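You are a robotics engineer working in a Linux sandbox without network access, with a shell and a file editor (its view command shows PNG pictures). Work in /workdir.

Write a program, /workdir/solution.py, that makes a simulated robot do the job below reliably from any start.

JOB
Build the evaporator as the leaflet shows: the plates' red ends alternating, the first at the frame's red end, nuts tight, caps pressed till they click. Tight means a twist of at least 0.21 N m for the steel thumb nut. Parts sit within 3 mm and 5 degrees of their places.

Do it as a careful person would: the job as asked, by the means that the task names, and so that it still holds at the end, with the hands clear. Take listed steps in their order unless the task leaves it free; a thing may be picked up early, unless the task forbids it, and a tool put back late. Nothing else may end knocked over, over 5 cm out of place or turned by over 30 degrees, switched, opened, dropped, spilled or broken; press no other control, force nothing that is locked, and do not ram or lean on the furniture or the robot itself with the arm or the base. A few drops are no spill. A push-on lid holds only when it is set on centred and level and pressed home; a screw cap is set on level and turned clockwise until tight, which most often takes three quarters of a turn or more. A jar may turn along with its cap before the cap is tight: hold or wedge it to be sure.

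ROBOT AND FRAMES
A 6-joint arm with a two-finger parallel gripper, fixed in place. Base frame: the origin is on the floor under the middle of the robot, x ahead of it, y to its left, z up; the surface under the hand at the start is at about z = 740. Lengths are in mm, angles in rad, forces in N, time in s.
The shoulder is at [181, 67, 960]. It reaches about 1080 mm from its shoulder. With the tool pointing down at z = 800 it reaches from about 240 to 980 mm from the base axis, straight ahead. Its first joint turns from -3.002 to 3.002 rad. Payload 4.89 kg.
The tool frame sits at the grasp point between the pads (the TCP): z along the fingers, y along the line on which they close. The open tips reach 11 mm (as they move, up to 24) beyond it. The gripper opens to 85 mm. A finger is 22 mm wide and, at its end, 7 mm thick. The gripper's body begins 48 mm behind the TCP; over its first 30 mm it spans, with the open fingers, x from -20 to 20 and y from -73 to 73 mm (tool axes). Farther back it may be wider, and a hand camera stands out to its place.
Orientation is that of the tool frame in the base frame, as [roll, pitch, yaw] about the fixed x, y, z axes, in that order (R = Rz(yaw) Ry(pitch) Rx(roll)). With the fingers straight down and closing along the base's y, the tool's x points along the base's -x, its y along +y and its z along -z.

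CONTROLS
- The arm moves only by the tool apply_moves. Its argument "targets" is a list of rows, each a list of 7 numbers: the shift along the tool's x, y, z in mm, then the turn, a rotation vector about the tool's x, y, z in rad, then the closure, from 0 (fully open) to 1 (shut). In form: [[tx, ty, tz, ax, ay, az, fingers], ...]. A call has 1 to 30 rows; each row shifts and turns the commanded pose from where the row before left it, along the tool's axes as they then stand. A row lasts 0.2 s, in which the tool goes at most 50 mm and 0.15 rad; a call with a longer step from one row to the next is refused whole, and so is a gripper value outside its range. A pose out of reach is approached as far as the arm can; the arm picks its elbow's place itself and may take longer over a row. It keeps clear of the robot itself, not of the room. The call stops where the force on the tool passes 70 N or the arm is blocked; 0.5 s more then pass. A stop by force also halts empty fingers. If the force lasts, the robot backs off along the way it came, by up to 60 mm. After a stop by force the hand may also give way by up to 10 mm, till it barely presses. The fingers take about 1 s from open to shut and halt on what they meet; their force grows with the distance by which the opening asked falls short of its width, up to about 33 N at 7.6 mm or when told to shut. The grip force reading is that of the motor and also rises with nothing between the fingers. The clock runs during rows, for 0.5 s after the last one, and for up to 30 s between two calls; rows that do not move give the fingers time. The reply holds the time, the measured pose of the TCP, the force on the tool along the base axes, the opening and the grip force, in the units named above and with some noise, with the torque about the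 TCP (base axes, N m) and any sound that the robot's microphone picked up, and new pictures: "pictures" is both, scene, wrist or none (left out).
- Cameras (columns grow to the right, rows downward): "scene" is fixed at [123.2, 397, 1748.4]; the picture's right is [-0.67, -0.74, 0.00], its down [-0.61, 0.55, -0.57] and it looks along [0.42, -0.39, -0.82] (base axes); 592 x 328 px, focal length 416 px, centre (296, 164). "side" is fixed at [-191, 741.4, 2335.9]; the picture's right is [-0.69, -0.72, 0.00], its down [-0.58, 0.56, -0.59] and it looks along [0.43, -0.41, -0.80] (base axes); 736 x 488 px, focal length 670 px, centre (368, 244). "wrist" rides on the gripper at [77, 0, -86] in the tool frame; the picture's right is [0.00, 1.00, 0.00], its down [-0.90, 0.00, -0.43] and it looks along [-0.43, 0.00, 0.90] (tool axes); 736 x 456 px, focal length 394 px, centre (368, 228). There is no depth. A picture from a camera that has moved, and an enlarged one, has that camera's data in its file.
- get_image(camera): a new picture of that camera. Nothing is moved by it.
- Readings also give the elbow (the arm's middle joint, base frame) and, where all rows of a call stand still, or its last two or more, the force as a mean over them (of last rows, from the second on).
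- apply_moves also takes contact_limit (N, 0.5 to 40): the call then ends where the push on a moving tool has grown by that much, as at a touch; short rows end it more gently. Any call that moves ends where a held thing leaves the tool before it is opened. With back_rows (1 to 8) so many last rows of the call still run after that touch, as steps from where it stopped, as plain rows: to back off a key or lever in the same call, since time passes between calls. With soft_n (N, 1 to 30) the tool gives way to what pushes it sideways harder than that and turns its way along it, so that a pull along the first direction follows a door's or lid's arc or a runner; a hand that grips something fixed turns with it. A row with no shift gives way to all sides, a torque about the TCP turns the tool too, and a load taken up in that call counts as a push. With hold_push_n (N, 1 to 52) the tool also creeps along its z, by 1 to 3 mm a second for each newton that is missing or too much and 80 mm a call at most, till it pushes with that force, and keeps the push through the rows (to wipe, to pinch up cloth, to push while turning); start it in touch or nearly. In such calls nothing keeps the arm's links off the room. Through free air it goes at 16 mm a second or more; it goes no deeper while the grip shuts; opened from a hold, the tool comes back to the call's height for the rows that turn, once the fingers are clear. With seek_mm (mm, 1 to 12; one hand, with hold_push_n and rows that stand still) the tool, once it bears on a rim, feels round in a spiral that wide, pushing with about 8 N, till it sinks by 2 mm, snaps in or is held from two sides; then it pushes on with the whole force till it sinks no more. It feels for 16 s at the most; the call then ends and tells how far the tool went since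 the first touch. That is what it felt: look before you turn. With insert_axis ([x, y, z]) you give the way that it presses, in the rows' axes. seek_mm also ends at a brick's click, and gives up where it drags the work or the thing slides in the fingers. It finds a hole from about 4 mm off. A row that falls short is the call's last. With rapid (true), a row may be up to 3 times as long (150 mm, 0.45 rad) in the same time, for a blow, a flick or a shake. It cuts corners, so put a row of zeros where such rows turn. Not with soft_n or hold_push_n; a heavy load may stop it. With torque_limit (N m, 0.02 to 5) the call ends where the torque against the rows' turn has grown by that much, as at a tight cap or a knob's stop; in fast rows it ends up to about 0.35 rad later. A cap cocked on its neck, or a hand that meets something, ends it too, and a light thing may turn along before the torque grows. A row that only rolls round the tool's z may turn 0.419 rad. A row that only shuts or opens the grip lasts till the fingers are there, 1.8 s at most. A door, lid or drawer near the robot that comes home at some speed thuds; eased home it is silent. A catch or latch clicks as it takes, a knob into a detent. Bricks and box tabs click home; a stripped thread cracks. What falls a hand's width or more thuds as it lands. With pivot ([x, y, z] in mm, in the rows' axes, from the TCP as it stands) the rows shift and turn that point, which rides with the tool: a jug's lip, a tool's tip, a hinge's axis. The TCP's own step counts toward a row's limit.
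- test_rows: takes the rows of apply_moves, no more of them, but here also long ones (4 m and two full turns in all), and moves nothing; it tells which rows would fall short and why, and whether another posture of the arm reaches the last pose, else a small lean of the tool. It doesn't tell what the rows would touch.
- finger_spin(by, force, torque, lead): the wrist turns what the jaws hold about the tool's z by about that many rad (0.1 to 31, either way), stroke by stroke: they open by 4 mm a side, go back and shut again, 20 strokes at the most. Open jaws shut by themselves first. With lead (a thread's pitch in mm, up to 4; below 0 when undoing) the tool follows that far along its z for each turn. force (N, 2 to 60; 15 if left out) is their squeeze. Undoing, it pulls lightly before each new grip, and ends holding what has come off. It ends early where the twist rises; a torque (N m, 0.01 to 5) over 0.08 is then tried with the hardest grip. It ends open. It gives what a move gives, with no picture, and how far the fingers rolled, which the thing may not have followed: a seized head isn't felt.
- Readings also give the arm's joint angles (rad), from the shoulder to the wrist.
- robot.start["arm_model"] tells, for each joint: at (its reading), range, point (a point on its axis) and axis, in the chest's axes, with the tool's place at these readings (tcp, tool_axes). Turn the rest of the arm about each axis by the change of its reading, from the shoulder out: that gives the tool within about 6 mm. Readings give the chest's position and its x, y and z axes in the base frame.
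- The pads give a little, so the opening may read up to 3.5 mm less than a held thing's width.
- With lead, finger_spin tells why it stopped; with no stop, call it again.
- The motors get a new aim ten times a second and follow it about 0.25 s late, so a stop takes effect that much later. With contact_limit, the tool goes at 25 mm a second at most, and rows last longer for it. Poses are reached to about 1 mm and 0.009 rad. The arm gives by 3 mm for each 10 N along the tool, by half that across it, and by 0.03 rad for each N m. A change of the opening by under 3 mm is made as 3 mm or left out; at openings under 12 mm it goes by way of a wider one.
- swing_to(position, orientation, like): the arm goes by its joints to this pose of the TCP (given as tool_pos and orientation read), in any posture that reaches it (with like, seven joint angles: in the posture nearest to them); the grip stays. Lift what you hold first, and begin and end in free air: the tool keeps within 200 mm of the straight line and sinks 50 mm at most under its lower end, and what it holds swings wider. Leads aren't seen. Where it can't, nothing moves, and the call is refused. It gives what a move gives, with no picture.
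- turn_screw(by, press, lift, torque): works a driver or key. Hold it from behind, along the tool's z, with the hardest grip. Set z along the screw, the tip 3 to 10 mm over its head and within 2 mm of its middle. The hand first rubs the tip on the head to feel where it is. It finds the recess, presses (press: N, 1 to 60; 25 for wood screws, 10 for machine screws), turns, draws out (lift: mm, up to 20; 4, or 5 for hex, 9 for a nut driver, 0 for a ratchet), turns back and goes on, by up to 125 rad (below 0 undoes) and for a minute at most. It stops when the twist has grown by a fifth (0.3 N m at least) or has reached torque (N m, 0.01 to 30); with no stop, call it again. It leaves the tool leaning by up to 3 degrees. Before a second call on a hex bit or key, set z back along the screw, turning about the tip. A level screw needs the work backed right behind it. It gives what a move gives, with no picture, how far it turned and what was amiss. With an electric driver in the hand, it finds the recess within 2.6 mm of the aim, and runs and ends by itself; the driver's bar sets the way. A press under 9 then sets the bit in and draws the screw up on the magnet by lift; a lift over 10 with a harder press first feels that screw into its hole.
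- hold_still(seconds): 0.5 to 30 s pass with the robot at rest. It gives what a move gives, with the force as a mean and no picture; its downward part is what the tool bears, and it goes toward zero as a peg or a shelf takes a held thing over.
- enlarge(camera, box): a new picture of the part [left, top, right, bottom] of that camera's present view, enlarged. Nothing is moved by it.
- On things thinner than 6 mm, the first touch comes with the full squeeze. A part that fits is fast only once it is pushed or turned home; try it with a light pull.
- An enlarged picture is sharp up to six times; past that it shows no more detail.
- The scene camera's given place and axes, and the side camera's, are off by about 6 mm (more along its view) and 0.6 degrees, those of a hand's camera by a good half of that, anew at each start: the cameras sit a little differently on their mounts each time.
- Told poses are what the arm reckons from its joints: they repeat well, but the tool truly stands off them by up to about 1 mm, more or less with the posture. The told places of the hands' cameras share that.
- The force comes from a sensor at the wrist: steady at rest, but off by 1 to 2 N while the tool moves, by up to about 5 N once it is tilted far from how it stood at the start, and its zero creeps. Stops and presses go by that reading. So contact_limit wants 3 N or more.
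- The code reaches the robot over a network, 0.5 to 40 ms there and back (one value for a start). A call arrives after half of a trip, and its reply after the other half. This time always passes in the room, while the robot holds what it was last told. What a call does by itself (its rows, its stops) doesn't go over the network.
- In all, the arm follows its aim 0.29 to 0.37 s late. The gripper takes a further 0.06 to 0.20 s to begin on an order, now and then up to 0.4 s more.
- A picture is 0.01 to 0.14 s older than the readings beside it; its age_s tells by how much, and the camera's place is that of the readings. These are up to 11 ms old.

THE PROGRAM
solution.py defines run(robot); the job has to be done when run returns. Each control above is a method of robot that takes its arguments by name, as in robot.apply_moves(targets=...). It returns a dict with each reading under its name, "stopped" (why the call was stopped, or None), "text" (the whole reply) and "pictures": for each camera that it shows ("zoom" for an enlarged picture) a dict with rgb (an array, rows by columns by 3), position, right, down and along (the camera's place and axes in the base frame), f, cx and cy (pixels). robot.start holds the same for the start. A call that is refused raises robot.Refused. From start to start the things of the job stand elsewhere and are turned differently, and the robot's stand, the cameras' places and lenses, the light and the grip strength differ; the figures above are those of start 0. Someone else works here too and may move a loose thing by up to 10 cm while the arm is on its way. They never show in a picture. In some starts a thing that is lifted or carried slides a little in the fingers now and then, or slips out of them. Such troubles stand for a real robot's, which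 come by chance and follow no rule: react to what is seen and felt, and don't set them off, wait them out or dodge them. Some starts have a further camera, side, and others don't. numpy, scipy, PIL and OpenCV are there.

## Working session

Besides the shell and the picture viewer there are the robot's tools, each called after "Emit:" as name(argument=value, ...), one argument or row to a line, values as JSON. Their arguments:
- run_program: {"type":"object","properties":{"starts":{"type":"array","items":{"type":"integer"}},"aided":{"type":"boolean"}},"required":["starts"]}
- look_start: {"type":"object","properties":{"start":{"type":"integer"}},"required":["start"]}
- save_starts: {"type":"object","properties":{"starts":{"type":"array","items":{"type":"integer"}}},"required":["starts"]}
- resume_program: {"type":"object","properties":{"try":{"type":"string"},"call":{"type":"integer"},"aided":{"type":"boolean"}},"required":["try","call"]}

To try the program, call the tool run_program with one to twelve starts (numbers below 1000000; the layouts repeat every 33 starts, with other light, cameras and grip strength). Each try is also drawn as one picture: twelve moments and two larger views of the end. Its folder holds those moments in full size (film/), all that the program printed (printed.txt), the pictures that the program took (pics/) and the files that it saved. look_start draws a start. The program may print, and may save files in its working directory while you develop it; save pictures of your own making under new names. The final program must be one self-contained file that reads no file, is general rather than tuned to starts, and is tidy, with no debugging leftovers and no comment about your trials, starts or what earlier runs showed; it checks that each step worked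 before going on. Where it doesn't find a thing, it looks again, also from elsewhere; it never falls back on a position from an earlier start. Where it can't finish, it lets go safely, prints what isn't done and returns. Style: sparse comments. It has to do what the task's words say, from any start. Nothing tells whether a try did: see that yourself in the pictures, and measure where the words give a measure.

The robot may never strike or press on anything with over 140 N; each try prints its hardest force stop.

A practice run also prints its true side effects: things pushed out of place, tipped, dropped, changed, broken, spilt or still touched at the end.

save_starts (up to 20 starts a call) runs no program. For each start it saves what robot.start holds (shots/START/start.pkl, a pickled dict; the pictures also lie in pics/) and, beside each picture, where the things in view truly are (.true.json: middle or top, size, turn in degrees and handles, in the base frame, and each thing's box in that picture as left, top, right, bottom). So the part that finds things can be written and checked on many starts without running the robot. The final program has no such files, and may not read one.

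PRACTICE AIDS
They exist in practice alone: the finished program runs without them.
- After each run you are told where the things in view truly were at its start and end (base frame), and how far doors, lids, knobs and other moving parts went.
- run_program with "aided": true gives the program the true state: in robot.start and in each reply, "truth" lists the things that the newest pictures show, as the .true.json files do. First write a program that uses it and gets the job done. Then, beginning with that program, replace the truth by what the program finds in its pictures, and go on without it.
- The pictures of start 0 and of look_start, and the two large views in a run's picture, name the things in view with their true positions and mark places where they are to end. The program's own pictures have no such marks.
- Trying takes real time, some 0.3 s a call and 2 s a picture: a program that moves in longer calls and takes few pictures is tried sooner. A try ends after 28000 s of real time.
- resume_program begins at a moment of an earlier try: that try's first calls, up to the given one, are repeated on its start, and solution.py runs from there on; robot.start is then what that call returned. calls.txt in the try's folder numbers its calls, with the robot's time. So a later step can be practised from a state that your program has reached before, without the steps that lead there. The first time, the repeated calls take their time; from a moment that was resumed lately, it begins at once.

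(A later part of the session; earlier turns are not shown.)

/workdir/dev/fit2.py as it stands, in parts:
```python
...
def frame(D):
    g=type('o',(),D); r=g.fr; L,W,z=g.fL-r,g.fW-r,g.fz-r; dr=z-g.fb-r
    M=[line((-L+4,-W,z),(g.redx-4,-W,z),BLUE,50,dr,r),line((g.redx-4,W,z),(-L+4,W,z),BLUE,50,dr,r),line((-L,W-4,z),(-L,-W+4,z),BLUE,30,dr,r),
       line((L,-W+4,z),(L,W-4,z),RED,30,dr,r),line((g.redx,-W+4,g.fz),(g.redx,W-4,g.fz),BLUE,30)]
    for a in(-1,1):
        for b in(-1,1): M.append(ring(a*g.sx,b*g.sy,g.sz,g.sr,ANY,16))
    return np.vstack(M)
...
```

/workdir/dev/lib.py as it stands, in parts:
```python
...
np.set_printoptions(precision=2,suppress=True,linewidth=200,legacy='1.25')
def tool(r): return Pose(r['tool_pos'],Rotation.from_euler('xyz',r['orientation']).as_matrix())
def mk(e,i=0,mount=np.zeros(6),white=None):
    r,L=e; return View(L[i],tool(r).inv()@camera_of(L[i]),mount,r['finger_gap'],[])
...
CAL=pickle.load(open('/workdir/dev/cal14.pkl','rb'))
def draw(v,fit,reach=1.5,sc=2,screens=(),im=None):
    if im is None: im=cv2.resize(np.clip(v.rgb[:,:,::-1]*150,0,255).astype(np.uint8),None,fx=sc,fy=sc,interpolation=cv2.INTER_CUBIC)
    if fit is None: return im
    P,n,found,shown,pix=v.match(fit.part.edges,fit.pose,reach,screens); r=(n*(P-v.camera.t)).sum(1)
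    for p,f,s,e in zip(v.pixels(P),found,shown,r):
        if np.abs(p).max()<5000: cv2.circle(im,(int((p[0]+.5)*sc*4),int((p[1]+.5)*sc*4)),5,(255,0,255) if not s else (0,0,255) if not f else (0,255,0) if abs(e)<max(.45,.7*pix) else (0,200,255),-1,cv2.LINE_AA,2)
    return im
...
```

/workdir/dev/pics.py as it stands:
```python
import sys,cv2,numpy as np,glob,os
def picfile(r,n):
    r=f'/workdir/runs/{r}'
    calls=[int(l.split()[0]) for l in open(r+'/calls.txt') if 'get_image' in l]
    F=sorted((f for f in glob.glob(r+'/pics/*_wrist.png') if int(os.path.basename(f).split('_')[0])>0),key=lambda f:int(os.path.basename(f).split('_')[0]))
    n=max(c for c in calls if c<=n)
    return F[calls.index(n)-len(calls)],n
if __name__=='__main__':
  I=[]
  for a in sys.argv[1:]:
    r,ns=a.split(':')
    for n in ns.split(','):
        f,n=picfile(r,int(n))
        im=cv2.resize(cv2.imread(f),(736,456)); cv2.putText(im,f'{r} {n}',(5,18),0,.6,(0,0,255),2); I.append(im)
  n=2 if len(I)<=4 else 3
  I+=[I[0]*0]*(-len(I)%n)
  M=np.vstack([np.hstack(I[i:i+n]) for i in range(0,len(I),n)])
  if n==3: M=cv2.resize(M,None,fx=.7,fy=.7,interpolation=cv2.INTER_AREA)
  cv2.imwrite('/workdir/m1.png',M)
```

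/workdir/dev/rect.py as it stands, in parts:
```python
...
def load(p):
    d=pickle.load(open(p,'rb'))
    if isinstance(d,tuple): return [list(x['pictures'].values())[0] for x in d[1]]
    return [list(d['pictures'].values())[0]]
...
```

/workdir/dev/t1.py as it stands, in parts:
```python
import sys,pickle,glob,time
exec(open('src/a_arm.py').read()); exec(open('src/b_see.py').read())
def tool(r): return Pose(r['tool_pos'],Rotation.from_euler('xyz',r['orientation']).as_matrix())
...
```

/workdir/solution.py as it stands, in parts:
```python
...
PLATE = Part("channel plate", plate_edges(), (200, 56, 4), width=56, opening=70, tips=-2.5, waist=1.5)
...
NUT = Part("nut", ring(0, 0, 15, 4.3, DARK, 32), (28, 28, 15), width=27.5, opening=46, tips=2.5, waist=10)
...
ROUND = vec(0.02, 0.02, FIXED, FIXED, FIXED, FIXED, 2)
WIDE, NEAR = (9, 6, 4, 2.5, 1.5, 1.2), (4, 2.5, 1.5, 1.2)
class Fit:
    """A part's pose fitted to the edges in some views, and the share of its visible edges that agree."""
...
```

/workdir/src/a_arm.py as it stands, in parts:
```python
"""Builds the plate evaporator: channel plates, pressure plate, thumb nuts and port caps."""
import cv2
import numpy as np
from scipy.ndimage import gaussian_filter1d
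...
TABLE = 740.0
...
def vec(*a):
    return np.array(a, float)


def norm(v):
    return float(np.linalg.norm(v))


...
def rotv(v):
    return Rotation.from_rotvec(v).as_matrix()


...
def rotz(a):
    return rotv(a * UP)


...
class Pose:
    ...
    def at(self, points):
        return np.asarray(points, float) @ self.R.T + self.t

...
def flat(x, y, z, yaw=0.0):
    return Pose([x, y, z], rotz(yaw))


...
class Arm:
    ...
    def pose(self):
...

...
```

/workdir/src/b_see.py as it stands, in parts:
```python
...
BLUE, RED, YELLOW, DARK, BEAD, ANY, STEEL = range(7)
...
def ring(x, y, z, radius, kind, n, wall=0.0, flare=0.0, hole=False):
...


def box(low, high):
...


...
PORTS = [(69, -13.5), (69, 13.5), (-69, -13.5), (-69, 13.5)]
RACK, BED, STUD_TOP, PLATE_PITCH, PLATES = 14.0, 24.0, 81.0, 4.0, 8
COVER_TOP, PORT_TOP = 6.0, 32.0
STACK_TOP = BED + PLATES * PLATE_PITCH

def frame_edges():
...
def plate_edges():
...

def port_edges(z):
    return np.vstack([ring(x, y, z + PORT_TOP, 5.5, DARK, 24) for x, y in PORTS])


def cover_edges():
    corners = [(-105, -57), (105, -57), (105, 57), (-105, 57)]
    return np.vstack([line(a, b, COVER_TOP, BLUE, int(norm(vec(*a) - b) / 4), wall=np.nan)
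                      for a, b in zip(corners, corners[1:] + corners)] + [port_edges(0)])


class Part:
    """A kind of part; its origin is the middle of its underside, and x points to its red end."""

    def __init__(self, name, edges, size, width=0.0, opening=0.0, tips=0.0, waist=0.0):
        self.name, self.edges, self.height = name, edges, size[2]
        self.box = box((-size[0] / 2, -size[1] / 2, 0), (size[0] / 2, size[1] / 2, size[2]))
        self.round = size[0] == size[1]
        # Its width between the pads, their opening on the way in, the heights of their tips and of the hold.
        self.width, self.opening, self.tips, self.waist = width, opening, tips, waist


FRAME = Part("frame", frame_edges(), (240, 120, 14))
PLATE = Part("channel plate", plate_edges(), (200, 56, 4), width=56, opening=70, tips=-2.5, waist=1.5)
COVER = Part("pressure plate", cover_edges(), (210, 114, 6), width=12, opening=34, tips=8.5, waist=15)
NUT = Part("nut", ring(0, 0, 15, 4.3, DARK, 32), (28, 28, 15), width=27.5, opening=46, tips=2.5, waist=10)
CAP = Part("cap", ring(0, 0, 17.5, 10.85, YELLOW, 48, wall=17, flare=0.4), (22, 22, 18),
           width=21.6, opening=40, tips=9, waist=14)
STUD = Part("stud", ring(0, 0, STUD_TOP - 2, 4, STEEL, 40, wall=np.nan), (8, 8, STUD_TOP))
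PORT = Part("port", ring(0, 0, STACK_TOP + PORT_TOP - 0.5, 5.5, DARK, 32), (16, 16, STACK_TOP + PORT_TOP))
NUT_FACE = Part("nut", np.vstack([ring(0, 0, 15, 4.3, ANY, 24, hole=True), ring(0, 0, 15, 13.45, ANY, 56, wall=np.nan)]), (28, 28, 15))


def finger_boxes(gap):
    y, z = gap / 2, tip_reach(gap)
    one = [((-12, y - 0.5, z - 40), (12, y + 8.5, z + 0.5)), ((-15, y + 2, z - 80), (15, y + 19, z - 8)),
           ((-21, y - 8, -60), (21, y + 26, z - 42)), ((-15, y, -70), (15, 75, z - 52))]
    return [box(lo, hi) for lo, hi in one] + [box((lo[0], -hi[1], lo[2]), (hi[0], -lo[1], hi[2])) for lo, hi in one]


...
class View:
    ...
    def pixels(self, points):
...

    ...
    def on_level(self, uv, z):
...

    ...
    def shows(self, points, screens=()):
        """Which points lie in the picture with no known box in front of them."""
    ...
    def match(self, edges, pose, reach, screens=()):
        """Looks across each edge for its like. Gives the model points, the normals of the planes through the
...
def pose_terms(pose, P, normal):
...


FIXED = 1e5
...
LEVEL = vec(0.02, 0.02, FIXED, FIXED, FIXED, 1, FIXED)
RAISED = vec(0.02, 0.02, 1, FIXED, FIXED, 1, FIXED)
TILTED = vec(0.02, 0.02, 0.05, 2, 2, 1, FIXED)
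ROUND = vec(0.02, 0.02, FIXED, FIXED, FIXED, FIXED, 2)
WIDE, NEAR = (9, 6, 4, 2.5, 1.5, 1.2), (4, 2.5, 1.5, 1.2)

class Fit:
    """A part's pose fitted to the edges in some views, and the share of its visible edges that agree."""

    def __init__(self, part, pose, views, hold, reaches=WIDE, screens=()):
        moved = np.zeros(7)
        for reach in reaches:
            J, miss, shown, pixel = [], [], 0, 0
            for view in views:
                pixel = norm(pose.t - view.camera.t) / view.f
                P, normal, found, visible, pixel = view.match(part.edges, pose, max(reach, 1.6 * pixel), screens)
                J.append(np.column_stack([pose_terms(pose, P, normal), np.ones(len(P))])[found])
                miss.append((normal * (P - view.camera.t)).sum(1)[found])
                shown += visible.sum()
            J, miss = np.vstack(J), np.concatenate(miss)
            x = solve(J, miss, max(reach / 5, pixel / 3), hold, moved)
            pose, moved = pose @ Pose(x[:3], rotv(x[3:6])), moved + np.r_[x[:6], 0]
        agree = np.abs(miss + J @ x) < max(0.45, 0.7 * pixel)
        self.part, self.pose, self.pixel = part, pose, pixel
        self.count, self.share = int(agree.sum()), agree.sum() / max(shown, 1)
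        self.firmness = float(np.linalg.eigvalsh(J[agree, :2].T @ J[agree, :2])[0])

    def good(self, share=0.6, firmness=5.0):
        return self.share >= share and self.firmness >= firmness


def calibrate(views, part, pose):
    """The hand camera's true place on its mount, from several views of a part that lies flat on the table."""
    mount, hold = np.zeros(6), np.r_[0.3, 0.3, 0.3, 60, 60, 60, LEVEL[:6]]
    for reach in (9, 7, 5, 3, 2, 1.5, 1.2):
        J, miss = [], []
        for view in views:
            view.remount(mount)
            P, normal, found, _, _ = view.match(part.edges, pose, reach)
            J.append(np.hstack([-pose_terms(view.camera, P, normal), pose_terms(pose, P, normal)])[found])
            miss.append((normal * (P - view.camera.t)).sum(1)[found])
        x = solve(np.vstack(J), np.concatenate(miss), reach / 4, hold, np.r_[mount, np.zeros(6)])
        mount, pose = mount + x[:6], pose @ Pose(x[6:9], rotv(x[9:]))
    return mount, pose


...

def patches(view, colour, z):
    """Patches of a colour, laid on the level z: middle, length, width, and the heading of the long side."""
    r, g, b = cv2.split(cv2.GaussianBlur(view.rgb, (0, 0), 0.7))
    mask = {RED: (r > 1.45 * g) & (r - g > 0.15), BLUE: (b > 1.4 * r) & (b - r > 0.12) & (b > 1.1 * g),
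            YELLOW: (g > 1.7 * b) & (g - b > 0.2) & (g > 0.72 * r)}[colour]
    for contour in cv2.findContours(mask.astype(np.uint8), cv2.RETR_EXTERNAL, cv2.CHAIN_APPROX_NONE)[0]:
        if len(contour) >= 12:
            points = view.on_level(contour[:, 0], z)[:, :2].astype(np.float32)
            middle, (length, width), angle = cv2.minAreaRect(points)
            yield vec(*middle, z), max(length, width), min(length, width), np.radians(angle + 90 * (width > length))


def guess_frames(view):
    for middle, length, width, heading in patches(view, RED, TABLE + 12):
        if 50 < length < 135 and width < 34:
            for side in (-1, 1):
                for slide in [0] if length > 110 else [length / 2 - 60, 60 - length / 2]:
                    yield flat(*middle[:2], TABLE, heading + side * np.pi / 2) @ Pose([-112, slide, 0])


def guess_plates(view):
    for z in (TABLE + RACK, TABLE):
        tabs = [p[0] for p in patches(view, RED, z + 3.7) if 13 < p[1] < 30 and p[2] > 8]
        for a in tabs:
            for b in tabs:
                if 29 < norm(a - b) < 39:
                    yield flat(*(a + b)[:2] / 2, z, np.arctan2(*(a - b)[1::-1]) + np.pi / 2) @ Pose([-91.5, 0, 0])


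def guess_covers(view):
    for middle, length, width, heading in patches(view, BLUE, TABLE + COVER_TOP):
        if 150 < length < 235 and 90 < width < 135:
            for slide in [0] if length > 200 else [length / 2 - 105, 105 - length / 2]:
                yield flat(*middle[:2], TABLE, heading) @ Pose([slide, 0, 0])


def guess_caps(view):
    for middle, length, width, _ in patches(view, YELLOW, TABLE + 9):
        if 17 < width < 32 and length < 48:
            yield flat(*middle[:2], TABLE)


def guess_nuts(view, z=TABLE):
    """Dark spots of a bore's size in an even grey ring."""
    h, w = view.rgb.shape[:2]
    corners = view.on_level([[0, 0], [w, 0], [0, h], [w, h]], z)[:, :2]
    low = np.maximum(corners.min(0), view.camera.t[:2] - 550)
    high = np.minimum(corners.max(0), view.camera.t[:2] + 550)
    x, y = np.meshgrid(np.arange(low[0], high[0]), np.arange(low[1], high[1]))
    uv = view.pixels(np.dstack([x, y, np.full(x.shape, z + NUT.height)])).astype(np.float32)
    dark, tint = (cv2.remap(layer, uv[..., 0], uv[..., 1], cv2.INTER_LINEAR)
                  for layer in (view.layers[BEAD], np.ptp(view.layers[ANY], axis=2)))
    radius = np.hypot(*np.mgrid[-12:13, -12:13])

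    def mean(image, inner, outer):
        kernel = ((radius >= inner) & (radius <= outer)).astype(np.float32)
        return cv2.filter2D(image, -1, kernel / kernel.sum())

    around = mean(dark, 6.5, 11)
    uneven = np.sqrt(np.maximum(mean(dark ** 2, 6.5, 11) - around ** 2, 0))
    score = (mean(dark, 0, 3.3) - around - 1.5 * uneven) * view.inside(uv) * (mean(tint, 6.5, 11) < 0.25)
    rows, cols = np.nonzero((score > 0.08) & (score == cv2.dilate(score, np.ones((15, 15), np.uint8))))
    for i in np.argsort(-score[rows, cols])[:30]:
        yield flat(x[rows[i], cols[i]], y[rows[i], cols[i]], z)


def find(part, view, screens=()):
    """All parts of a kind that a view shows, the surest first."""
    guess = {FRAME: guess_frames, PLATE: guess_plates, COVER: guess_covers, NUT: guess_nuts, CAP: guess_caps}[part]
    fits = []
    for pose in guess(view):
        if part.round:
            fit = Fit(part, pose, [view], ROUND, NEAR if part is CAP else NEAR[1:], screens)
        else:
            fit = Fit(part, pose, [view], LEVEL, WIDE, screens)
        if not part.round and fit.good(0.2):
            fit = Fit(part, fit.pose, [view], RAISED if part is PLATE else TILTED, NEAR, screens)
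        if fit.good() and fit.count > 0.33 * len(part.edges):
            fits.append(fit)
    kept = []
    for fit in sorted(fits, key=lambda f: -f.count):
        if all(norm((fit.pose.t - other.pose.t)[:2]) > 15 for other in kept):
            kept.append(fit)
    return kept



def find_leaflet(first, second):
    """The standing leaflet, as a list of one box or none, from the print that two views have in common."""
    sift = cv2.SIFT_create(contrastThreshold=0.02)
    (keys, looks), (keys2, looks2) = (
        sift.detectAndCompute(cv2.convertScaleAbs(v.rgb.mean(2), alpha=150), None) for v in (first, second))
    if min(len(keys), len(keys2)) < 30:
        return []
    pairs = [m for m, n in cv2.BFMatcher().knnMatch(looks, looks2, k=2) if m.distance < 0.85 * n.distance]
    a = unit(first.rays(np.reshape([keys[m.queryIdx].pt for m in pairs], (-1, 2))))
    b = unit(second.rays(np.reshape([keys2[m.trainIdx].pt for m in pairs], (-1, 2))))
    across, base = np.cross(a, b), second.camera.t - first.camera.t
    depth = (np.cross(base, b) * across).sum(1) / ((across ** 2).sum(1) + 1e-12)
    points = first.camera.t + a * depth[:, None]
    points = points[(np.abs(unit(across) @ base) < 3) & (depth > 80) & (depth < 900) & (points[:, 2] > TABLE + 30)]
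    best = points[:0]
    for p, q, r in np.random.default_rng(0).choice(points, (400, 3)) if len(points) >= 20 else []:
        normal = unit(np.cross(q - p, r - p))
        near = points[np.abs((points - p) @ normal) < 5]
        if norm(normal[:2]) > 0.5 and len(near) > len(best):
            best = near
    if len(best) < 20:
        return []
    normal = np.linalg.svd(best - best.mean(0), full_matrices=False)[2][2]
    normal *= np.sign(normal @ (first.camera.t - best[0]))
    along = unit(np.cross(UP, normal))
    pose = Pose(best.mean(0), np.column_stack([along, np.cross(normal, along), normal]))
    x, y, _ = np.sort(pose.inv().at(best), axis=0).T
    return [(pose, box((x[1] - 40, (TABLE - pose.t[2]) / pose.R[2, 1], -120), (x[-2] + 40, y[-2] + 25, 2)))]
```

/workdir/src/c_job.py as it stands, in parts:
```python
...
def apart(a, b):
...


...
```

```bash
cd /workdir && cat dev/e12.py | head -50; cat dev/t4.py dev/t5.py; ls runs/014_start1 runs/016_start1 | head -30; grep -h -A2 "BEGIN" runs/016_start*/log.txt | cut -c1-400; cat runs/016_start1/printed.txt | tail -30 | cut -c1-300
```

```text
def run(robot):
    a=Arm(robot); out={}; T={}
    def shot(name,zoom=None):
        r=robot.get_image(camera='wrist')
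        L=[r['pictures']['wrist']]
        t=r.get('truth') or []
        if isinstance(t,dict): t=t.get('things',t)
        for x in t: T[(x['name'],tuple(x['centre']))]=x
        if zoom is not None:
            p=L[0]; Y=np.array([p['right'],p['down'],p['along']])@(zoom-p['position']); u=p['f']*Y[0]/Y[2]+p['cx']; v=p['f']*Y[1]/Y[2]+p['cy']
            L.append(robot.enlarge(camera='wrist',box=[int(u-92),int(v-57),int(u-92)+184,int(v-57)+114])['pictures']['zoom'])
        out[name]=(a.read,L)
    p=robot.start['pictures']['scene']; C=np.array(p['position']); d=np.array(p['along'])
    c=C+d*(TABLE-C[2])/d[2]; b=a.bearing(c)
    def polar(r,az,z): return vec(a.base[0]+r*np.cos(az),a.base[1]+r*np.sin(az),z)
    a.move(Pose([*a.aim.t[:2],1060],a.aim.R))
    for i,(r,az) in enumerate([(460,-.6),(460,0),(460,.6),(700,.6),(700,.2),(700,-.2),(700,-.6)]):
        ok=a.move(Pose(polar(r,b+az,1060),down(b+az))); shot(f's{i}')
        if not ok: show(a,'short')
    F=[np.array(x['centre']) for x in T.values() if 'frame' in x['name']][0]
    fy=np.radians([x['yaw'] for x in T.values() if 'frame' in x['name']][0])
    bf=a.bearing(F); rf=norm((F-a.base)[:2])
    for i,az in enumerate((-.11,.11)):
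        ok=a.move(Pose(polar(rf-60,bf+az,1040),down(bf-az,0.45))); shot(f'l{i}')
        if not ok: show(a,'short')
    for i,(yaw,back,z) in enumerate([(0,110,960),(1.57,40,930),(1.57,0,860),(0,0,860),(-1.57,0,860),(-1.57,40,930)]):
        R=down(bf+yaw)
        ok=a.move(Pose([*(F+R[:,0]*back*(1 if yaw==0 else 0)-unit((F-a.base)*[1,1,0])*(back if yaw else 0))[:2],z],R),gap=70); shot(f'c{i}')
        if not ok: show(a,'short')
    a.move(Pose([*a.aim.t[:2],930],down(bf)))
    for key,n in (('channel',2),('nut',2),('cap',1)):
        L=sorted([x for x in T.values() if key in x['name']],key=lambda x:norm((np.array(x['centre'])-a.base)[:2]))
        for i,x in enumerate(L[:n]):
            P=np.array(x['centre'])
            if key=='channel':
                y=np.radians(x['yaw']); R=down(y)
            else: R=down(a.bearing(P))
            a.move(Pose([*P[:2],880],R),gap=70 if key=='channel' else 44); shot(f'{key}{i}',None if key=='channel' else P)
    out['truth']=list(T.values()); out['start']={k:v for k,v in robot.start.items() if k!='pictures'}
    pickle.dump(out,open('data.pkl','wb'))
from lib import *
G={}
for f in sorted(CAL):
    d=pickle.load(open(f,'rb')); out=f[9:17]
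    for k,part,groups in (('nut0',NUT,[36,24]),('nut1',NUT,[36,24]),('cap0',CAP,[48]),('channel0',PLATE,[40,28,16,12,45,45]),('channel1',PLATE,[40,28,16,12,45,45])):
        v=mk(d[k],0,CAL[f]); L=find(part,v); p=tool(d[k][0]).t
        L=sorted(L,key=lambda x:norm((x.pose.t-p)[:2]))
        if not L: out+=' MISSING'; continue
        ft=L[0]; out+=' | %s %.2f %s'%(len(L),ft.share,(ft.pose.t-p*[1,1,0]).round(1))
        if part.round:
            v=mk(d[k],1,CAL[f],v.white); f2=Fit(part,ft.pose,[v],ROUND,NEAR[1:]); out+=' z%.2f'%norm(f2.pose.t-ft.pose.t); ft=f2
        gi=np.repeat(range(len(groups)),groups)
        P,n,found,shown,pix=v.match(part.edges,ft.pose,1.2); r=-(n*(P-v.camera.t)).sum(1)
        T=part.edges[:,6:9]@ft.pose.R.T; w=unit(v.camera.t-P); face=(np.cross(T,UP)*w).sum(1)
        for g,a,ff,s,e in zip(gi,face,found,shown,r):
            if s: G.setdefault((part.name,g,int(np.digitize(a,[-.2,0,.2])) if part.round else 0),[]).append(e if ff else np.nan)
    print(out)
for k in sorted(G):
    a=np.array(G[k]); print(k[0],k[1],k[2],len(a),'found %.2f med %.2f mad %.2f'%(np.isfinite(a).mean(),np.nanmedian(a),np.nanmedian(np.abs(a-np.nanmedian(a)))))
from lib import *
I=[]
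for s,k in ((2,'nut0'),(2,'nut1'),(4,'nut1'),(9,'nut0'),(9,'nut1'),(16,'nut1')):
    f=f'runs/014_start{s}/data.pkl'; d=pickle.load(open(f,'rb')); v=mk(d[k],0,CAL[f]); p=tool(d[k][0]).t
    G=[g for g in guess_nuts(v)]; g=min(G,key=lambda g:norm((g.t-p)[:2]))
    ft=Fit(NUT,g,[v],ROUND,NEAR[1:]); print(s,k,len(G),(g.t-p)[:2],ft.share,ft.count,ft.firmness)
    I.append(draw(v,ft,sc=4)[440:1040,1072:1872])
sheet(I,3,size=(520,390))
runs/014_start1:
calls.txt
data.pkl
film
film.png
pics
printed.txt
solution.py

runs/016_start1:
calls.txt
film
film.png
log.txt
looks.pkl
pics
printed.txt
solution.py
state_114.pkl
state_137.pkl
state_159.pkl
state_182.pkl
state_206.pkl
state_254.pkl
state_31.pkl
state_324.pkl
state_385.pkl
state_448.pkl
state_53.pkl
state_72.pkl
[31 38.5s] BEGIN mount [ 1.   0.3 -6.4] [-0.02, 0.25, -0.1] frame [ 447.4 -580.3  740. ] y-138.4 tilt0.0 leaflet 1 [8, 1, 8, 4]
[31 38.5s]    nut [(419, -771, 850), (435, -759, 846), (146, -543, 550), (607, -99, 555), (658, -179, 624), (720, -220, 695), (790, -267, 777), (192, -535, 551)]
[31 38.5s]    cap [(79, -863, 863), (77, -764, 764), (-8, -739, 741), (9, -687, 688)]
--
[31 37.2s] BEGIN mount [ 1.  -0.4 -0.1] [-0.31, -0.15, -0.12] frame [ 536.3 -533.7  740. ] y-122.0 tilt0.0 leaflet 1 [9, 1, 8, 4]
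[31 37.2s]    nut [(249, -525, 558), (663, -355, 699), (770, -161, 728), (642, -235, 628), (1000, -290, 984), (935, -302, 925), (800, -77, 743), (792, -169, 751)]
[31 37.2s]    cap [(376, -911, 963), (251, -859, 880), (236, -798, 817), (185, -783, 792)]
--
[31 38.3s] BEGIN mount [1.8 2.3 1.7] [0.08, 0.15, 0.04] frame [ 591.9 -582.4  740. ] y-133.4 tilt0.0 leaflet 1 [8, 1, 12, 4]
[31 38.3s]    nut [(846, -531, 948), (280, -599, 638), (911, -418, 948), (885, -427, 929), (1027, -416, 1052), (1011, -396, 1029), (797, -497, 888), (815, -144, 768), (905, -269, 886), (862, -305, 857), (794, -526, 902), (424, -828, 904)]
[31 38.3s]    cap [(319, -927, 962), (329, -875, 915), (248, -886, 906), (175, -864, 871)]
--
[31 38.9s] BEGIN mount [ 2.8 -2.  -5.7] [-0.29, 0.04, -0.25] frame [ 626.7 -544.3  740. ] y-129.9 tilt0.0 leaflet 1 [9, 1, 8, 4]
[31 38.9s]    nut [(297, -540, 589), (233, -624, 647), (662, -151, 620), (1105, -222, 1068), (955, -201, 917), (901, -241, 875), (883, -127, 832), (826, -184, 787)]
[31 38.9s]    cap [(274, -899, 923), (213, -909, 921), (356, -850, 899), (289, -851, 881)]
--
[31 37.7s] BEGIN mount [-2.4  1.  10. ] [-0.03, -0.22, 0.43] frame [ 454.7 -511.2  740. ] y43.3 tilt0.0 leaflet 1 [8, 1, 6, 4]
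[31 37.7s]    nut [(173, -527, 539), (517, -167, 486), (812, -183, 773), (739, -135, 692), (722, -239, 703), (857, -366, 876)]
[31 37.7s]    cap [(196, -873, 883), (67, -813, 812), (84, -757, 757), (16, -722, 723)]
--
[31 37.6s] BEGIN mount [ 4.3  1.5 -1.1] [-0.06, 0.16, 0.7] frame [ 521.6 -605.9  740. ] y-138.5 tilt0.0 leaflet 1 [8, 1, 7, 4]
[31 37.6s]    nut [(196, -546, 562), (517, -203, 500), (922, -257, 899), (796, -246, 776), (736, -208, 707), (877, -483, 949), (848, -480, 922)]
[31 37.6s]    cap [(229, -946, 960), (191, -888, 897), (144, -863, 867), (205, -831, 843)]
--
[31 38.7s] BEGIN mount [ 2.2 -3.3  6.5] [0.16, 0.26, 0.11] frame [ 473.5 -465.   740. ] y-139.1 tilt0.0 leaflet 1 [8, 1, 5, 4]
[31 38.7s]    nut [(173, -417, 432), (678, -49, 620), (762, -185, 726), (935, -225, 903), (827, -246, 805)]
[31 38.7s]    cap [(256, -941, 961), (139, -673, 677), (111, -781, 782), (174, -763, 771)]
--
[31 38.1s] BEGIN mount [-1.3 -3.7 -5.1] [0.3, 0.08, -0.28] frame [ 631.3 -412.5  740. ] y-127.4 tilt0.0 leaflet 1 [8, 1, 7, 4]
[31 38.1s]    nut [(613, -76, 557), (219, -457, 484), (698, -4, 637), (902, 59, 844), (830, 50, 771), (890, -99, 836), (909, -11, 848)]
[31 38.1s]    cap [(155, -576, 583), (330, -834, 876), (255, -674, 701), (489, -702, 822)]
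                                 ~~~~~~~~~^^^^^^^^^
    super().__init__(fp)
    ~~~~~~~~~~~~~~~~^^^^
RecursionError: maximum recursion depth exceeded

slip press@225
```

```bash
cd /workdir && cat > dev/n2.py <<'E'
from lib import *
rows=[]
for f in sorted(CAL):
    d=pickle.load(open(f,'rb'))
    V=[mk(d[f's{i}'],0,CAL[f]) for i in range(7)]
    T=[vec(*x['centre']) for x in d['truth'] if 'nut' in x['name']]
    TP=[vec(*x['centre']) for x in d['truth'] if 'channel' in x['name']]
    out=[]
    for i,v in enumerate(V):
        for ft in find(NUT,v):
            true=any(norm((ft.pose.t-t)[:2])<6 for t in T)
            P,n,found,shown,pix=v.match(NUT_FACE.edges[24:],ft.pose,1.6); r=(n*(P-v.camera.t)).sum(1)
            rim=(found&(np.abs(r)<max(.6,.8*pix))).sum()/max(1,shown.sum())
            others=[Fit(NUT,ft.pose,[w],ROUND,NEAR[1:]) for w in V if w is not v and w.shows(ft.pose.at(NUT_FACE.edges[24:,:3])).all()]
            ok=sum(o.good() and apart(o.pose,ft.pose)<3 for o in others)
            rows.append((true,ft.share,rim,ok,len(others),pix,f[14:16],i,*ft.pose.t[:2]))
    seen=[sum(1 for r in rows if r[6]==f[14:16] and norm(vec(*r[8:])-t[:2])<6) for t in T]
    print(f,seen,len(TP),[(round(ft.share,2),ft.count,ft.pose.t.round()) for v in V for ft in find(PLATE,v) if not any(norm((ft.pose.t-t)[:2])<6 for t in TP)])
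pickle.dump(rows,open('/tmp/rows.pkl','wb'))
for t in (True,False):
    R=np.array([r[1:6] for r in rows if r[0]==t]); print(t,len(R))
    print(' share',np.percentile(R[:,0],[0,5,25,50,75,95,100]),'rim',np.percentile(R[:,1],[0,5,25,50,75,95,100]))
    import collections; print(sorted(collections.Counter((int(a),int(b)) for a,b in R[:,2:4]).items()))
E
python dev/n2.py
```

```text
runs/014_start1/data.pkl [1, 2, 2, 3] 8 [(0.73, 90, array([ 675., -392.,  740.]))]
runs/014_start11/data.pkl [3, 4, 2, 1] 8 [(1.0, 123, array([ 419., -782.,  741.])), (0.8, 143, array([ 285., -669.,  741.])), (0.97, 108, array([ 348., -727.,  740.])), (0.99, 93, array([ 798., -389.,  741.]))]
runs/014_start12/data.pkl [3, 3, 3, 1] 8 [(1.0, 88, array([ 417., -781.,  740.])), (0.76, 127, array([ 268., -691.,  741.])), (0.96, 81, array([ 801., -436.,  740.]))]
runs/014_start16/data.pkl [4, 3, 3, 3] 8 [(0.99, 94, array([ 424., -729.,  740.])), (0.99, 81, array([ 493., -782.,  740.])), (0.94, 119, array([ 350., -680.,  740.])), (0.77, 86, array([ 726., -274.,  740.])), (0.98, 79, array([ 844., -401.,  740.]))]
runs/014_start19/data.pkl [2, 3, 4, 3] 8 [(1.0, 116, array([ 406., -650.,  740.]))]
runs/014_start2/data.pkl [2, 3, 2, 3] 8 []
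runs/014_start20/data.pkl [2, 3, 3, 3] 8 [(0.71, 123, array([ 214., -700.,  741.]))]
runs/014_start26/data.pkl [4, 3, 3, 1] 8 [(0.99, 90, array([ 888., -353.,  740.]))]
runs/014_start3/data.pkl [4, 3, 4, 1] 8 [(1.0, 121, array([ 357., -808.,  741.])), (0.97, 104, array([ 287., -751.,  740.]))]
runs/014_start32/data.pkl [4, 4, 3, 1] 8 [(0.92, 121, array([ 413., -712.,  741.])), (0.88, 112, array([ 474., -773.,  741.])), (0.72, 129, array([ 346., -656.,  741.])), (0.83, 92, array([ 406., -717.,  740.])), (0.88, 84, array([ 861., -355.,  740.]))]
runs/014_start4/data.pkl [2, 4, 4, 3] 8 [(0.74, 112, array([ 312., -683.,  740.]))]
runs/014_start9/data.pkl [2, 2, 3, 4] 8 [(0.97, 112, array([ 453., -636.,  740.]))]
True 133
 share [0.84 1.   1.   1.   1.   1.   1.  ] rim [0.1  0.45 1.   1.   1.   1.   1.  ]
[((0, 0), 7), ((1, 1), 26), ((2, 2), 48), ((2, 3), 1), ((3, 3), 51)]
False 692
 share [0.62 0.62 0.69 0.75 0.84 1.   1.  ] rim [0.   0.   0.07 0.18 0.36 0.64 0.95]
[((0, 0), 86), ((0, 1), 80), ((0, 2), 130), ((0, 3), 150), ((0, 4), 8), ((1, 1), 44), ((1, 2), 50), ((1, 3), 72), ((1, 4), 9), ((2, 2), 8), ((2, 3), 22), ((2, 4), 5), ((3, 3), 19), ((3, 4), 8), ((4, 4), 1)]
```

```bash
cd /workdir && python - <<'E'
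import pickle,numpy as np
R=pickle.load(open('/tmp/rows.pkl','rb'))
for s in (.8,.9,.96):
  for r in (0,.3,.45,.6,.75):
    print(s,r,sum(1 for x in R if x[0] and x[1]>=s and x[2]>=r),sum(1 for x in R if not x[0] and x[1]>=s and x[2]>=r),end=' | ')
  print()
print([(x[6],x[7],round(x[1],2),round(x[2],2),int(x[8]),int(x[9])) for x in R if x[0] and x[2]<.75])
print([(x[6],x[7],round(x[1],2),round(x[2],2),int(x[8]),int(x[9])) for x in R if not x[0] and x[2]>.45 and x[1]>.9])
E
```

```text
0.8 0 133 236 | 0.8 0.3 129 46 | 0.8 0.45 126 19 | 0.8 0.6 124 14 | 0.8 0.75 121 4 | 
0.9 0 132 118 | 0.9 0.3 128 14 | 0.9 0.45 125 6 | 0.9 0.6 123 6 | 0.9 0.75 120 2 | 
0.96 0 131 52 | 0.96 0.3 127 6 | 0.96 0.45 124 1 | 0.96 0.6 122 1 | 0.96 0.75 119 0 | 
[('11', 3, np.float64(1.0), np.float64(0.27), 799, -77), ('12', 3, np.float64(1.0), np.float64(0.73), 815, -143), ('19', 2, np.float64(1.0), np.float64(0.34), 753, 75), ('2/', 3, np.float64(1.0), np.float64(0.19), 721, -239), ('2/', 3, np.float64(1.0), np.float64(0.67), 811, -183), ('20', 3, np.float64(1.0), np.float64(0.37), 757, -195), ('26', 4, np.float64(1.0), np.float64(0.41), 952, -95), ('26', 4, np.float64(1.0), np.float64(0.71), 901, -163), ('3/', 3, np.float64(1.0), np.float64(0.48), 735, -206), ('3/', 4, np.float64(1.0), np.float64(0.1), 795, -245), ('32', 3, np.float64(1.0), np.float64(0.13), 791, -70), ('4/', 3, np.float64(1.0), np.float64(0.47), 763, -184)]
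[('12', 1, np.float64(1.0), np.float64(0.67), 441, -702), ('16', 1, np.float64(0.91), np.float64(0.79), 296, -710), ('20', 0, np.float64(0.91), np.float64(0.75), 303, -829), ('32', 1, np.float64(0.91), np.float64(0.62), 288, -679), ('9/', 1, np.float64(0.94), np.float64(0.72), 834, -137), ('9/', 1, np.float64(0.91), np.float64(0.71), 783, -71)]
```

```bash
cd /workdir && cp -r src /tmp/src_v1 && python - <<'E'
s=open('src/b_see.py').read()
a=s.index('class Part:'); b=s.index('def finger_boxes')
s=s[:a]+'''class Part:
    """A kind of part; its origin is the middle of its underside, and x points to its red end."""

    def __init__(self, name, edges, size, count=1, width=0.0, opening=0.0, tips=0.0, waist=0.0):
        self.name, self.edges, self.height, self.count = name, edges, size[2], count
        self.box = box((-size[0] / 2, -size[1] / 2, 0), (size[0] / 2, size[1] / 2, size[2]))
        self.corners = np.array(list(product(*zip(*self.box))))
        self.round = size[0] == size[1]
        # Its width between the pads, their opening on the way in, the heights of their tips and of the hold.
        self.width, self.opening, self.tips, self.waist = width, opening, tips, waist


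FRAME = Part("frame", frame_edges(), (240, 120, 14))
PLATE = Part("channel plate", plate_edges(), (200, 56, 4), 8, width=56, opening=70, tips=-2.5, waist=1.5)
COVER = Part("pressure plate", cover_edges(), (210, 114, 6), width=12, opening=34, tips=8.5, waist=15)
NUT = Part("nut", ring(0, 0, 15, 4.3, DARK, 32), (28, 28, 15), 4, width=27.5, opening=46, tips=2.5, waist=10)
CAP = Part("cap", ring(0, 0, 17.5, 10.85, YELLOW, 48, wall=17, flare=0.4), (22, 22, 18), 4,
           width=21.6, opening=40, tips=9, waist=14)
STUD_EDGES = ring(0, 0, STUD_TOP - 2, 4, STEEL, 40, wall=np.nan)
PORT_EDGES = ring(0, 0, STACK_TOP + PORT_TOP - 0.5, 5.5, DARK, 32)
NUT_RIM = ring(0, 0, 15, 13.45, ANY, 56, wall=np.nan)
NUT_FACE = np.vstack([NUT_RIM, ring(0, 0, 15, 4.3, ANY, 24, hole=True)])


'''+s[b:]
s=s.replace('''def port_edges(z):
    return np.vstack([ring(x, y, z + PORT_TOP, 5.5, DARK, 24) for x, y in PORTS])


''','').replace("+ [port_edges(0)])","\n                     + [ring(x, y, PORT_TOP, 5.5, DARK, 24) for x, y in PORTS])").replace("corners)] \n","corners)]\n")
s=s.replace("RACK, BED, STUD_TOP, PLATE_PITCH, PLATES = 14.0, 24.0, 81.0, 4.0, 8","RACK, BED, STUD_TOP, PLATE_PITCH = 14.0, 24.0, 81.0, 4.0").replace("BED + PLATES * PLATE_PITCH","BED + 8 * PLATE_PITCH")
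s=s.replace('''WIDE, NEAR =''','''CENTRED = vec(0.02, 0.02, FIXED, FIXED, FIXED, FIXED, FIXED)
SLIDING = vec(2, 2, 0.02, FIXED, FIXED, FIXED, 2)
STILL = np.full(7, FIXED)
WIDE, NEAR =''')
s=s.replace('''    """A part's pose fitted to the edges in some views, and the share of its visible edges that agree."""

    def __init__(self, part, pose, views, hold, reaches=WIDE, screens=()):
        moved = np.zeros(7)
        for reach in reaches:
            J, miss, shown, pixel = [], [], 0, 0
            for view in views:
                pixel = norm(pose.t - view.camera.t) / view.f
                P, normal, found, visible, pixel = view.match(part.edges, pose, max(reach, 1.6 * pixel), screens)
                J.append(np.column_stack([pose_terms(pose, P, normal), np.ones(len(P))])[found])
                miss.append((normal * (P - view.camera.t)).sum(1)[found])
                shown += visible.sum()
            J, miss = np.vstack(J), np.concatenate(miss)
''','''    """The pose at which some edges best match a view, and the share of the visible ones that agree."""

    def __init__(self, edges, pose, view, hold, reaches=NEAR, screens=()):
        moved = np.zeros(7)
        for reach in reaches:
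            pixel = norm(pose.t - view.camera.t) / view.f
            P, normal, found, shown, pixel = view.match(edges, pose, max(reach, 1.6 * pixel), screens)
            J = np.column_stack([pose_terms(pose, P, normal), np.ones(len(P))])[found]
            miss = (normal * (P - view.camera.t)).sum(1)[found]
''').replace('''        self.part, self.pose, self.pixel = part, pose, pixel
        self.count, self.share = int(agree.sum()), agree.sum() / max(shown, 1)
''','''        self.pose, self.count, self.share = pose, int(agree.sum()), agree.sum() / max(shown.sum(), 1)
''')
s=s.replace('''def calibrate(views, part, pose):
    """The hand camera's true place on its mount, from several views of a part that lies flat on the table."""''','''def calibrate(views, pose):
    """The hand camera's true place on its mount and the frame's pose, from several views of the frame."""''').replace("view.match(part.edges, pose, reach)","view.match(FRAME.edges, pose, reach)")
a=s.index('def patches'); b=s.index('def guess_nuts')
s=s[:a]+'''def patches(view, colour, z):
    """Patches of a colour, laid on the level z: middle, length, width, and the heading of the long side."""
    r, g, b = cv2.split(cv2.GaussianBlur(view.rgb, (0, 0), 0.7))
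    mask = {"red": (r > 1.45 * g) & (r - g > 0.15), "blue": (b > 1.4 * r) & (b - r > 0.12) & (b > 1.1 * g),
            "yellow": (g > 1.7 * b) & (g - b > 0.2) & (g > 0.72 * r), "brass": (r > 1.2 * b) & (r - b > 0.1)}[colour]
    for contour in cv2.findContours(mask.astype(np.uint8), cv2.RETR_EXTERNAL, cv2.CHAIN_APPROX_NONE)[0]:
        if len(contour) >= 12:
            points = view.on_level(contour[:, 0], z)[:, :2].astype(np.float32)
            middle, (length, width), angle = cv2.minAreaRect(points)
            yield vec(*middle, z), max(length, width), min(length, width), np.radians(angle + 90 * (width > length))


def heading_across(a, b):
    return np.arctan2(*(a - b)[1::-1]) + np.pi / 2


def guess_frames(view):
    for middle, length, width, heading in patches(view, "red", TABLE + 12):
        if 50 < length < 135 and width < 34:
            for side in (-1, 1):
                for slide in [0] if length > 110 else [length / 2 - 60, 60 - length / 2]:
                    yield flat(*middle[:2], TABLE, heading + side * np.pi / 2) @ Pose([-112, slide, 0])


def guess_plates(view):
    for z in (TABLE + RACK, TABLE):
        tabs = [p[0] for p in patches(view, "red", z + 3.7) if 13 < p[1] < 30 and p[2] > 8]
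        for a, b in permutations(tabs, 2):
            if 29 < norm(a - b) < 39:
                yield flat(*(a + b)[:2] / 2, z, heading_across(a, b)) @ Pose([-91.5, 0, 0])


def guess_covers(view):
    for middle, length, width, heading in patches(view, "blue", TABLE + COVER_TOP):
        if 150 < length < 235 and 90 < width < 135:
            for slide in [0] if length > 200 else [length / 2 - 105, 105 - length / 2]:
                yield flat(*middle[:2], TABLE, heading) @ Pose([slide, 0, 0])


def guess_aslant(part, view, known):
    """Ways in which a fallen plate may lie, from a pair of its red tabs or of its ports that no known one has."""
    colour, mark = ("red", vec(91.5, 17, 3.7)) if part is PLATE else ("brass", vec(69, 13.5, PORT_TOP))
    taken = [view.pixels(pose.at(mark * [x, y, 1])) for pose in known for x in (-1, 1) for y in (-1, 1)]
    marks = [p[0] for p in patches(view, colour, TABLE) if 12 < p[1] < 48 and p[2] > 0.5 * p[1]
             and all(norm(view.pixels(p[0]) - uv) > 10 for uv in taken)]
    eye = view.camera.t
    for a, b in permutations(marks, 2):
        middle = eye + ((a + b) / 2 - eye) * 2 * mark[1] / norm(a - b)
        if -15 < middle[2] - mark[2] - TABLE < 110 and view.shows(middle)[0]:
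            for pitch, roll in product(np.arange(-0.5, 0.55, 0.1), (0, -0.25, 0.25)):
                R = rotz(heading_across(a, b)) @ rotv([0, pitch, 0]) @ rotv([roll, 0, 0])
                pose = Pose(middle - R @ (mark * [1, 0, 1]), R)
                if -20 < pose.at(part.corners)[:, 2].min() - TABLE < 90:
                    yield pose


def guess_caps(view, z):
    for middle, length, width, _ in patches(view, "yellow", z + 9):
        if 17 < width < 32 and length < 48:
            yield flat(*middle[:2], z)


'''+s[b:]
s=s.replace("def guess_nuts(view, z=TABLE):","def guess_nuts(view, z):")
a=s.index('def find(part'); b=s.index('def find_leaflet')
s=s[:a]+'''def distinct(part, fits, view):
    """The poses of the good fits, the surest first, without those that stand for the same part."""
    kept = []
    for fit in sorted(fits, key=lambda f: -f.count - 10 * (f.pose.t[2] > TABLE + RACK / 2)):
        sight = view.on_level(view.pixels(fit.pose.t), TABLE)
        if fit.good() and fit.count > 0.33 * len(part.edges) and all(norm(sight - other) > 18 for _, other in kept):
            kept.append((fit.pose, sight))
    return [pose for pose, _ in kept]


def find_flat(part, view):
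    """The frames or plates of a kind that lie flat in a view."""
    guesses = {FRAME: guess_frames, PLATE: guess_plates, COVER: guess_covers}[part](view)
    rough = [Fit(part.edges, pose, view, LEVEL, WIDE) for pose in guesses]
    hold = RAISED if part is PLATE else TILTED
    return distinct(part, [Fit(part.edges, fit.pose, view, hold) for fit in rough if fit.good(0.2)], view)


def find_aslant(part, view, known):
    rough = [Fit(part.edges, pose, view, TILTED, WIDE[:3]) for pose in guess_aslant(part, view, known)]
    fits = [Fit(part.edges, fit.pose, view, TILTED, WIDE[1:]) for fit in sorted(rough, key=lambda f: -f.count)[:12]]
    return distinct(part, [fit for fit in fits if fit.good(0.7)], view)


def find_round(part, view, z, screens):
    """The nuts or caps that stand on a level."""
    if part is CAP:
        fits = [Fit(CAP.edges, pose, view, ROUND, NEAR, screens) for pose in guess_caps(view, z)]
    else:
        fits = [Fit(NUT.edges, pose, view, ROUND, NEAR[1:], screens) for pose in guess_nuts(view, z)]
        fits = [fit for fit in fits if fit.good(0.9) and Fit(NUT_RIM, fit.pose, view, STILL, [1.6]).share > 0.3]
    return distinct(part, fits, view)


'''+s[b:]
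open('src/b_see.py','w').write(s)
s=open('src/a_arm.py').read()
s=s.replace('"""\nimport cv2','"""\nfrom itertools import permutations, product\n\nimport cv2')
open('src/a_arm.py','w').write(s)
s=open('dev/lib.py').read()
s=s.replace("fit.part.edges","fit.edges").replace("def tool(r)","""_f0=Fit.__init__
def _f1(s,edges,*a,**k): _f0(s,edges,*a,**k); s.edges=edges
Fit.__init__=_f1
def tool(r)""")
open('dev/lib.py','w').write(s)
E
grep -n "SLIPPED" runs/015_*/log.txt runs/016_*/log.txt | cut -c1-150; ls runs/015_start1 runs/015_start3
```

```text
runs/016_start1/log.txt:89:[225 309.8s] SLIPPED pressure plate gap 0.0 [ 315.  -475.7  870.2]
runs/016_start16/log.txt:48:[126 180.2s] SLIPPED channel plate gap 17.9 [ 768.7 -336.8  868.3]
runs/016_start16/log.txt:52:[142 197.3s] SLIPPED channel plate gap 36.1 [ 768.5 -337.   869.2]
runs/016_start16/log.txt:96:[248 344.0s] SLIPPED pressure plate gap 0.0 [ 484.4 -453.1  868.6]
runs/016_start3/log.txt:18:[64 84.3s] SLIPPED channel plate gap 35.0 [ 585.6 -307.9  869.2]
runs/016_start3/log.txt:93:[233 323.2s] SLIPPED pressure plate gap 0.0 [ 432.1 -505.9  883.1]
runs/015_start1:
calls.txt
film
film.png
pics
printed.txt
solution.py
state_115.pkl
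state_135.pkl
state_154.pkl
state_31.pkl
state_50.pkl
state_74.pkl
state_94.pkl

runs/015_start3:
calls.txt
film
film.png
pics
printed.txt
solution.py
state_31.pkl
state_58.pklgrep: runs/015_*/log.txt: No such file or directory
```

```bash
cd /workdir && grep -n "SLIPPED" runs/015_*/printed.txt | cut -c1-150; grep -A12 "SLIPPED" runs/015_start1/printed.txt | tail -16 | cut -c1-160;  grep -A12 "SLIPPED" runs/015_start3/printed.txt | tail -16| cut -c1-160; grep BEGIN runs/015_start[13]/printed.txt; python dev/pics.py 015_start1:158,170,174,178 015_start3:70,76,80 016_start16:128,144
```

```text
runs/015_start1/printed.txt:69:[170 239s] SLIPPED channel plate gap 12.7 [ 403.5 -611.4  869.5]
runs/015_start3/printed.txt:37:[87 123s] SLIPPED channel plate gap 0.0 [ 438.7 -502.5  988.7]
[170 239s] SLIPPED channel plate gap 12.7 [ 403.5 -611.4  869.5]
[173 242s]  take channel plate [ 294.9 -792.   754.1] y-137.5 tilt0.0
[185 255s]    held True share 0.95 n 131 firm 28 z 753.1 moved [0.05, -0.38, -0.11] [ 0.  -0.1  0.1] gap 56.1
[186 257s]  take -> True share 0.95 n 131 firm 28 z 753.1 gap 56.1 lean 0.14 roll 0.98
[188 259s]    held True share 0.96 n 133 firm 29 z 851.6 moved [0.17, -0.02, 0.09] [0.1 0.1 0. ] gap 56.1
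[188 259s]    frame False share 0.85 n 46 firm 7 z 739.9 moved [0.0, 0.0] 0.0
[188 259s] FIND FRAME
[191 264s]    frame False share 0.98 n 46 firm 6 z 739.8 moved [0.0, 0.0] 0.0
[193 265s]    frame True share 0.64 n 68 firm 17 z 738.8 moved [1.84, 2.69] -1.39
[195 269s]    held True share 0.96 n 133 firm 29 z 852.1 moved [-0.5, -0.11, -0.04] [ 0.1 -0.  -0. ] gap 56.1
[195 269s]    frame False share 0.80 n 44 firm 7 z 739.7 moved [0.0, 0.0] -0.0
[195 269s] FIND FRAME
[198 274s]    frame False share 0.98 n 46 firm 7 z 740.3 moved [0.0, 0.0] -0.0
[87 123s] SLIPPED channel plate gap 0.0 [ 438.7 -502.5  988.7]
[90 126s]  take channel plate [ 172.3 -618.4  753.9] y-135.1 tilt0.0
[103 142s]    held True share 0.97 n 121 firm 22 z 753.4 moved [0.08, 0.02, -0.07] [0.3 0.  0. ] gap 55.9
[104 144s]  take -> True share 0.97 n 121 firm 22 z 753.4 gap 55.9 lean 0.01 roll 0.75
[106 149s]    held True share 0.97 n 121 firm 23 z 852.0 moved [-0.39, -0.51, 0.24] [ 0.  -0.   0.1] gap 55.9
[106 149s]    frame False share 0.70 n 37 firm 9 z 740.2 moved [0.0, 0.0] 0.0
[106 149s] FIND FRAME
[109 154s]    frame False share 0.98 n 40 firm 4 z 740.1 moved [0.0, 0.0] 0.0
[111 156s]    frame True share 0.58 n 77 firm 20 z 736.2 moved [-1.09, -1.5] 0.13
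[113 159s]    held True share 0.98 n 122 firm 24 z 852.5 moved [0.29, -0.29, 0.02] [-0.1 -0.1 -0. ] gap 55.9
[113 159s]    frame False share 0.69 n 38 firm 9 z 740.2 moved [0.0, 0.0] -0.0
[113 159s] FIND FRAME
[116 164s]    frame False share 0.97 n 36 firm 5 z 740.1 moved [0.0, 0.0] -0.0
runs/015_start1/printed.txt:[31 38s] BEGIN mount [ 1.1  0.2 -6.4] [-0.04, 0.25, -0.12] frame [ 447.4 -580.3  740. ] y-138.4 tilt0.0 leaflet 1 [8, 1, 7, 4]
runs/015_start3/printed.txt:[31 38s] BEGIN mount [ 4.4  1.7 -1.1] [-0.03, 0.15, 0.66] frame [ 521.6 -605.9  740. ] y-138.5 tilt0.0 leaflet 1 [8, 1, 8, 4]
```

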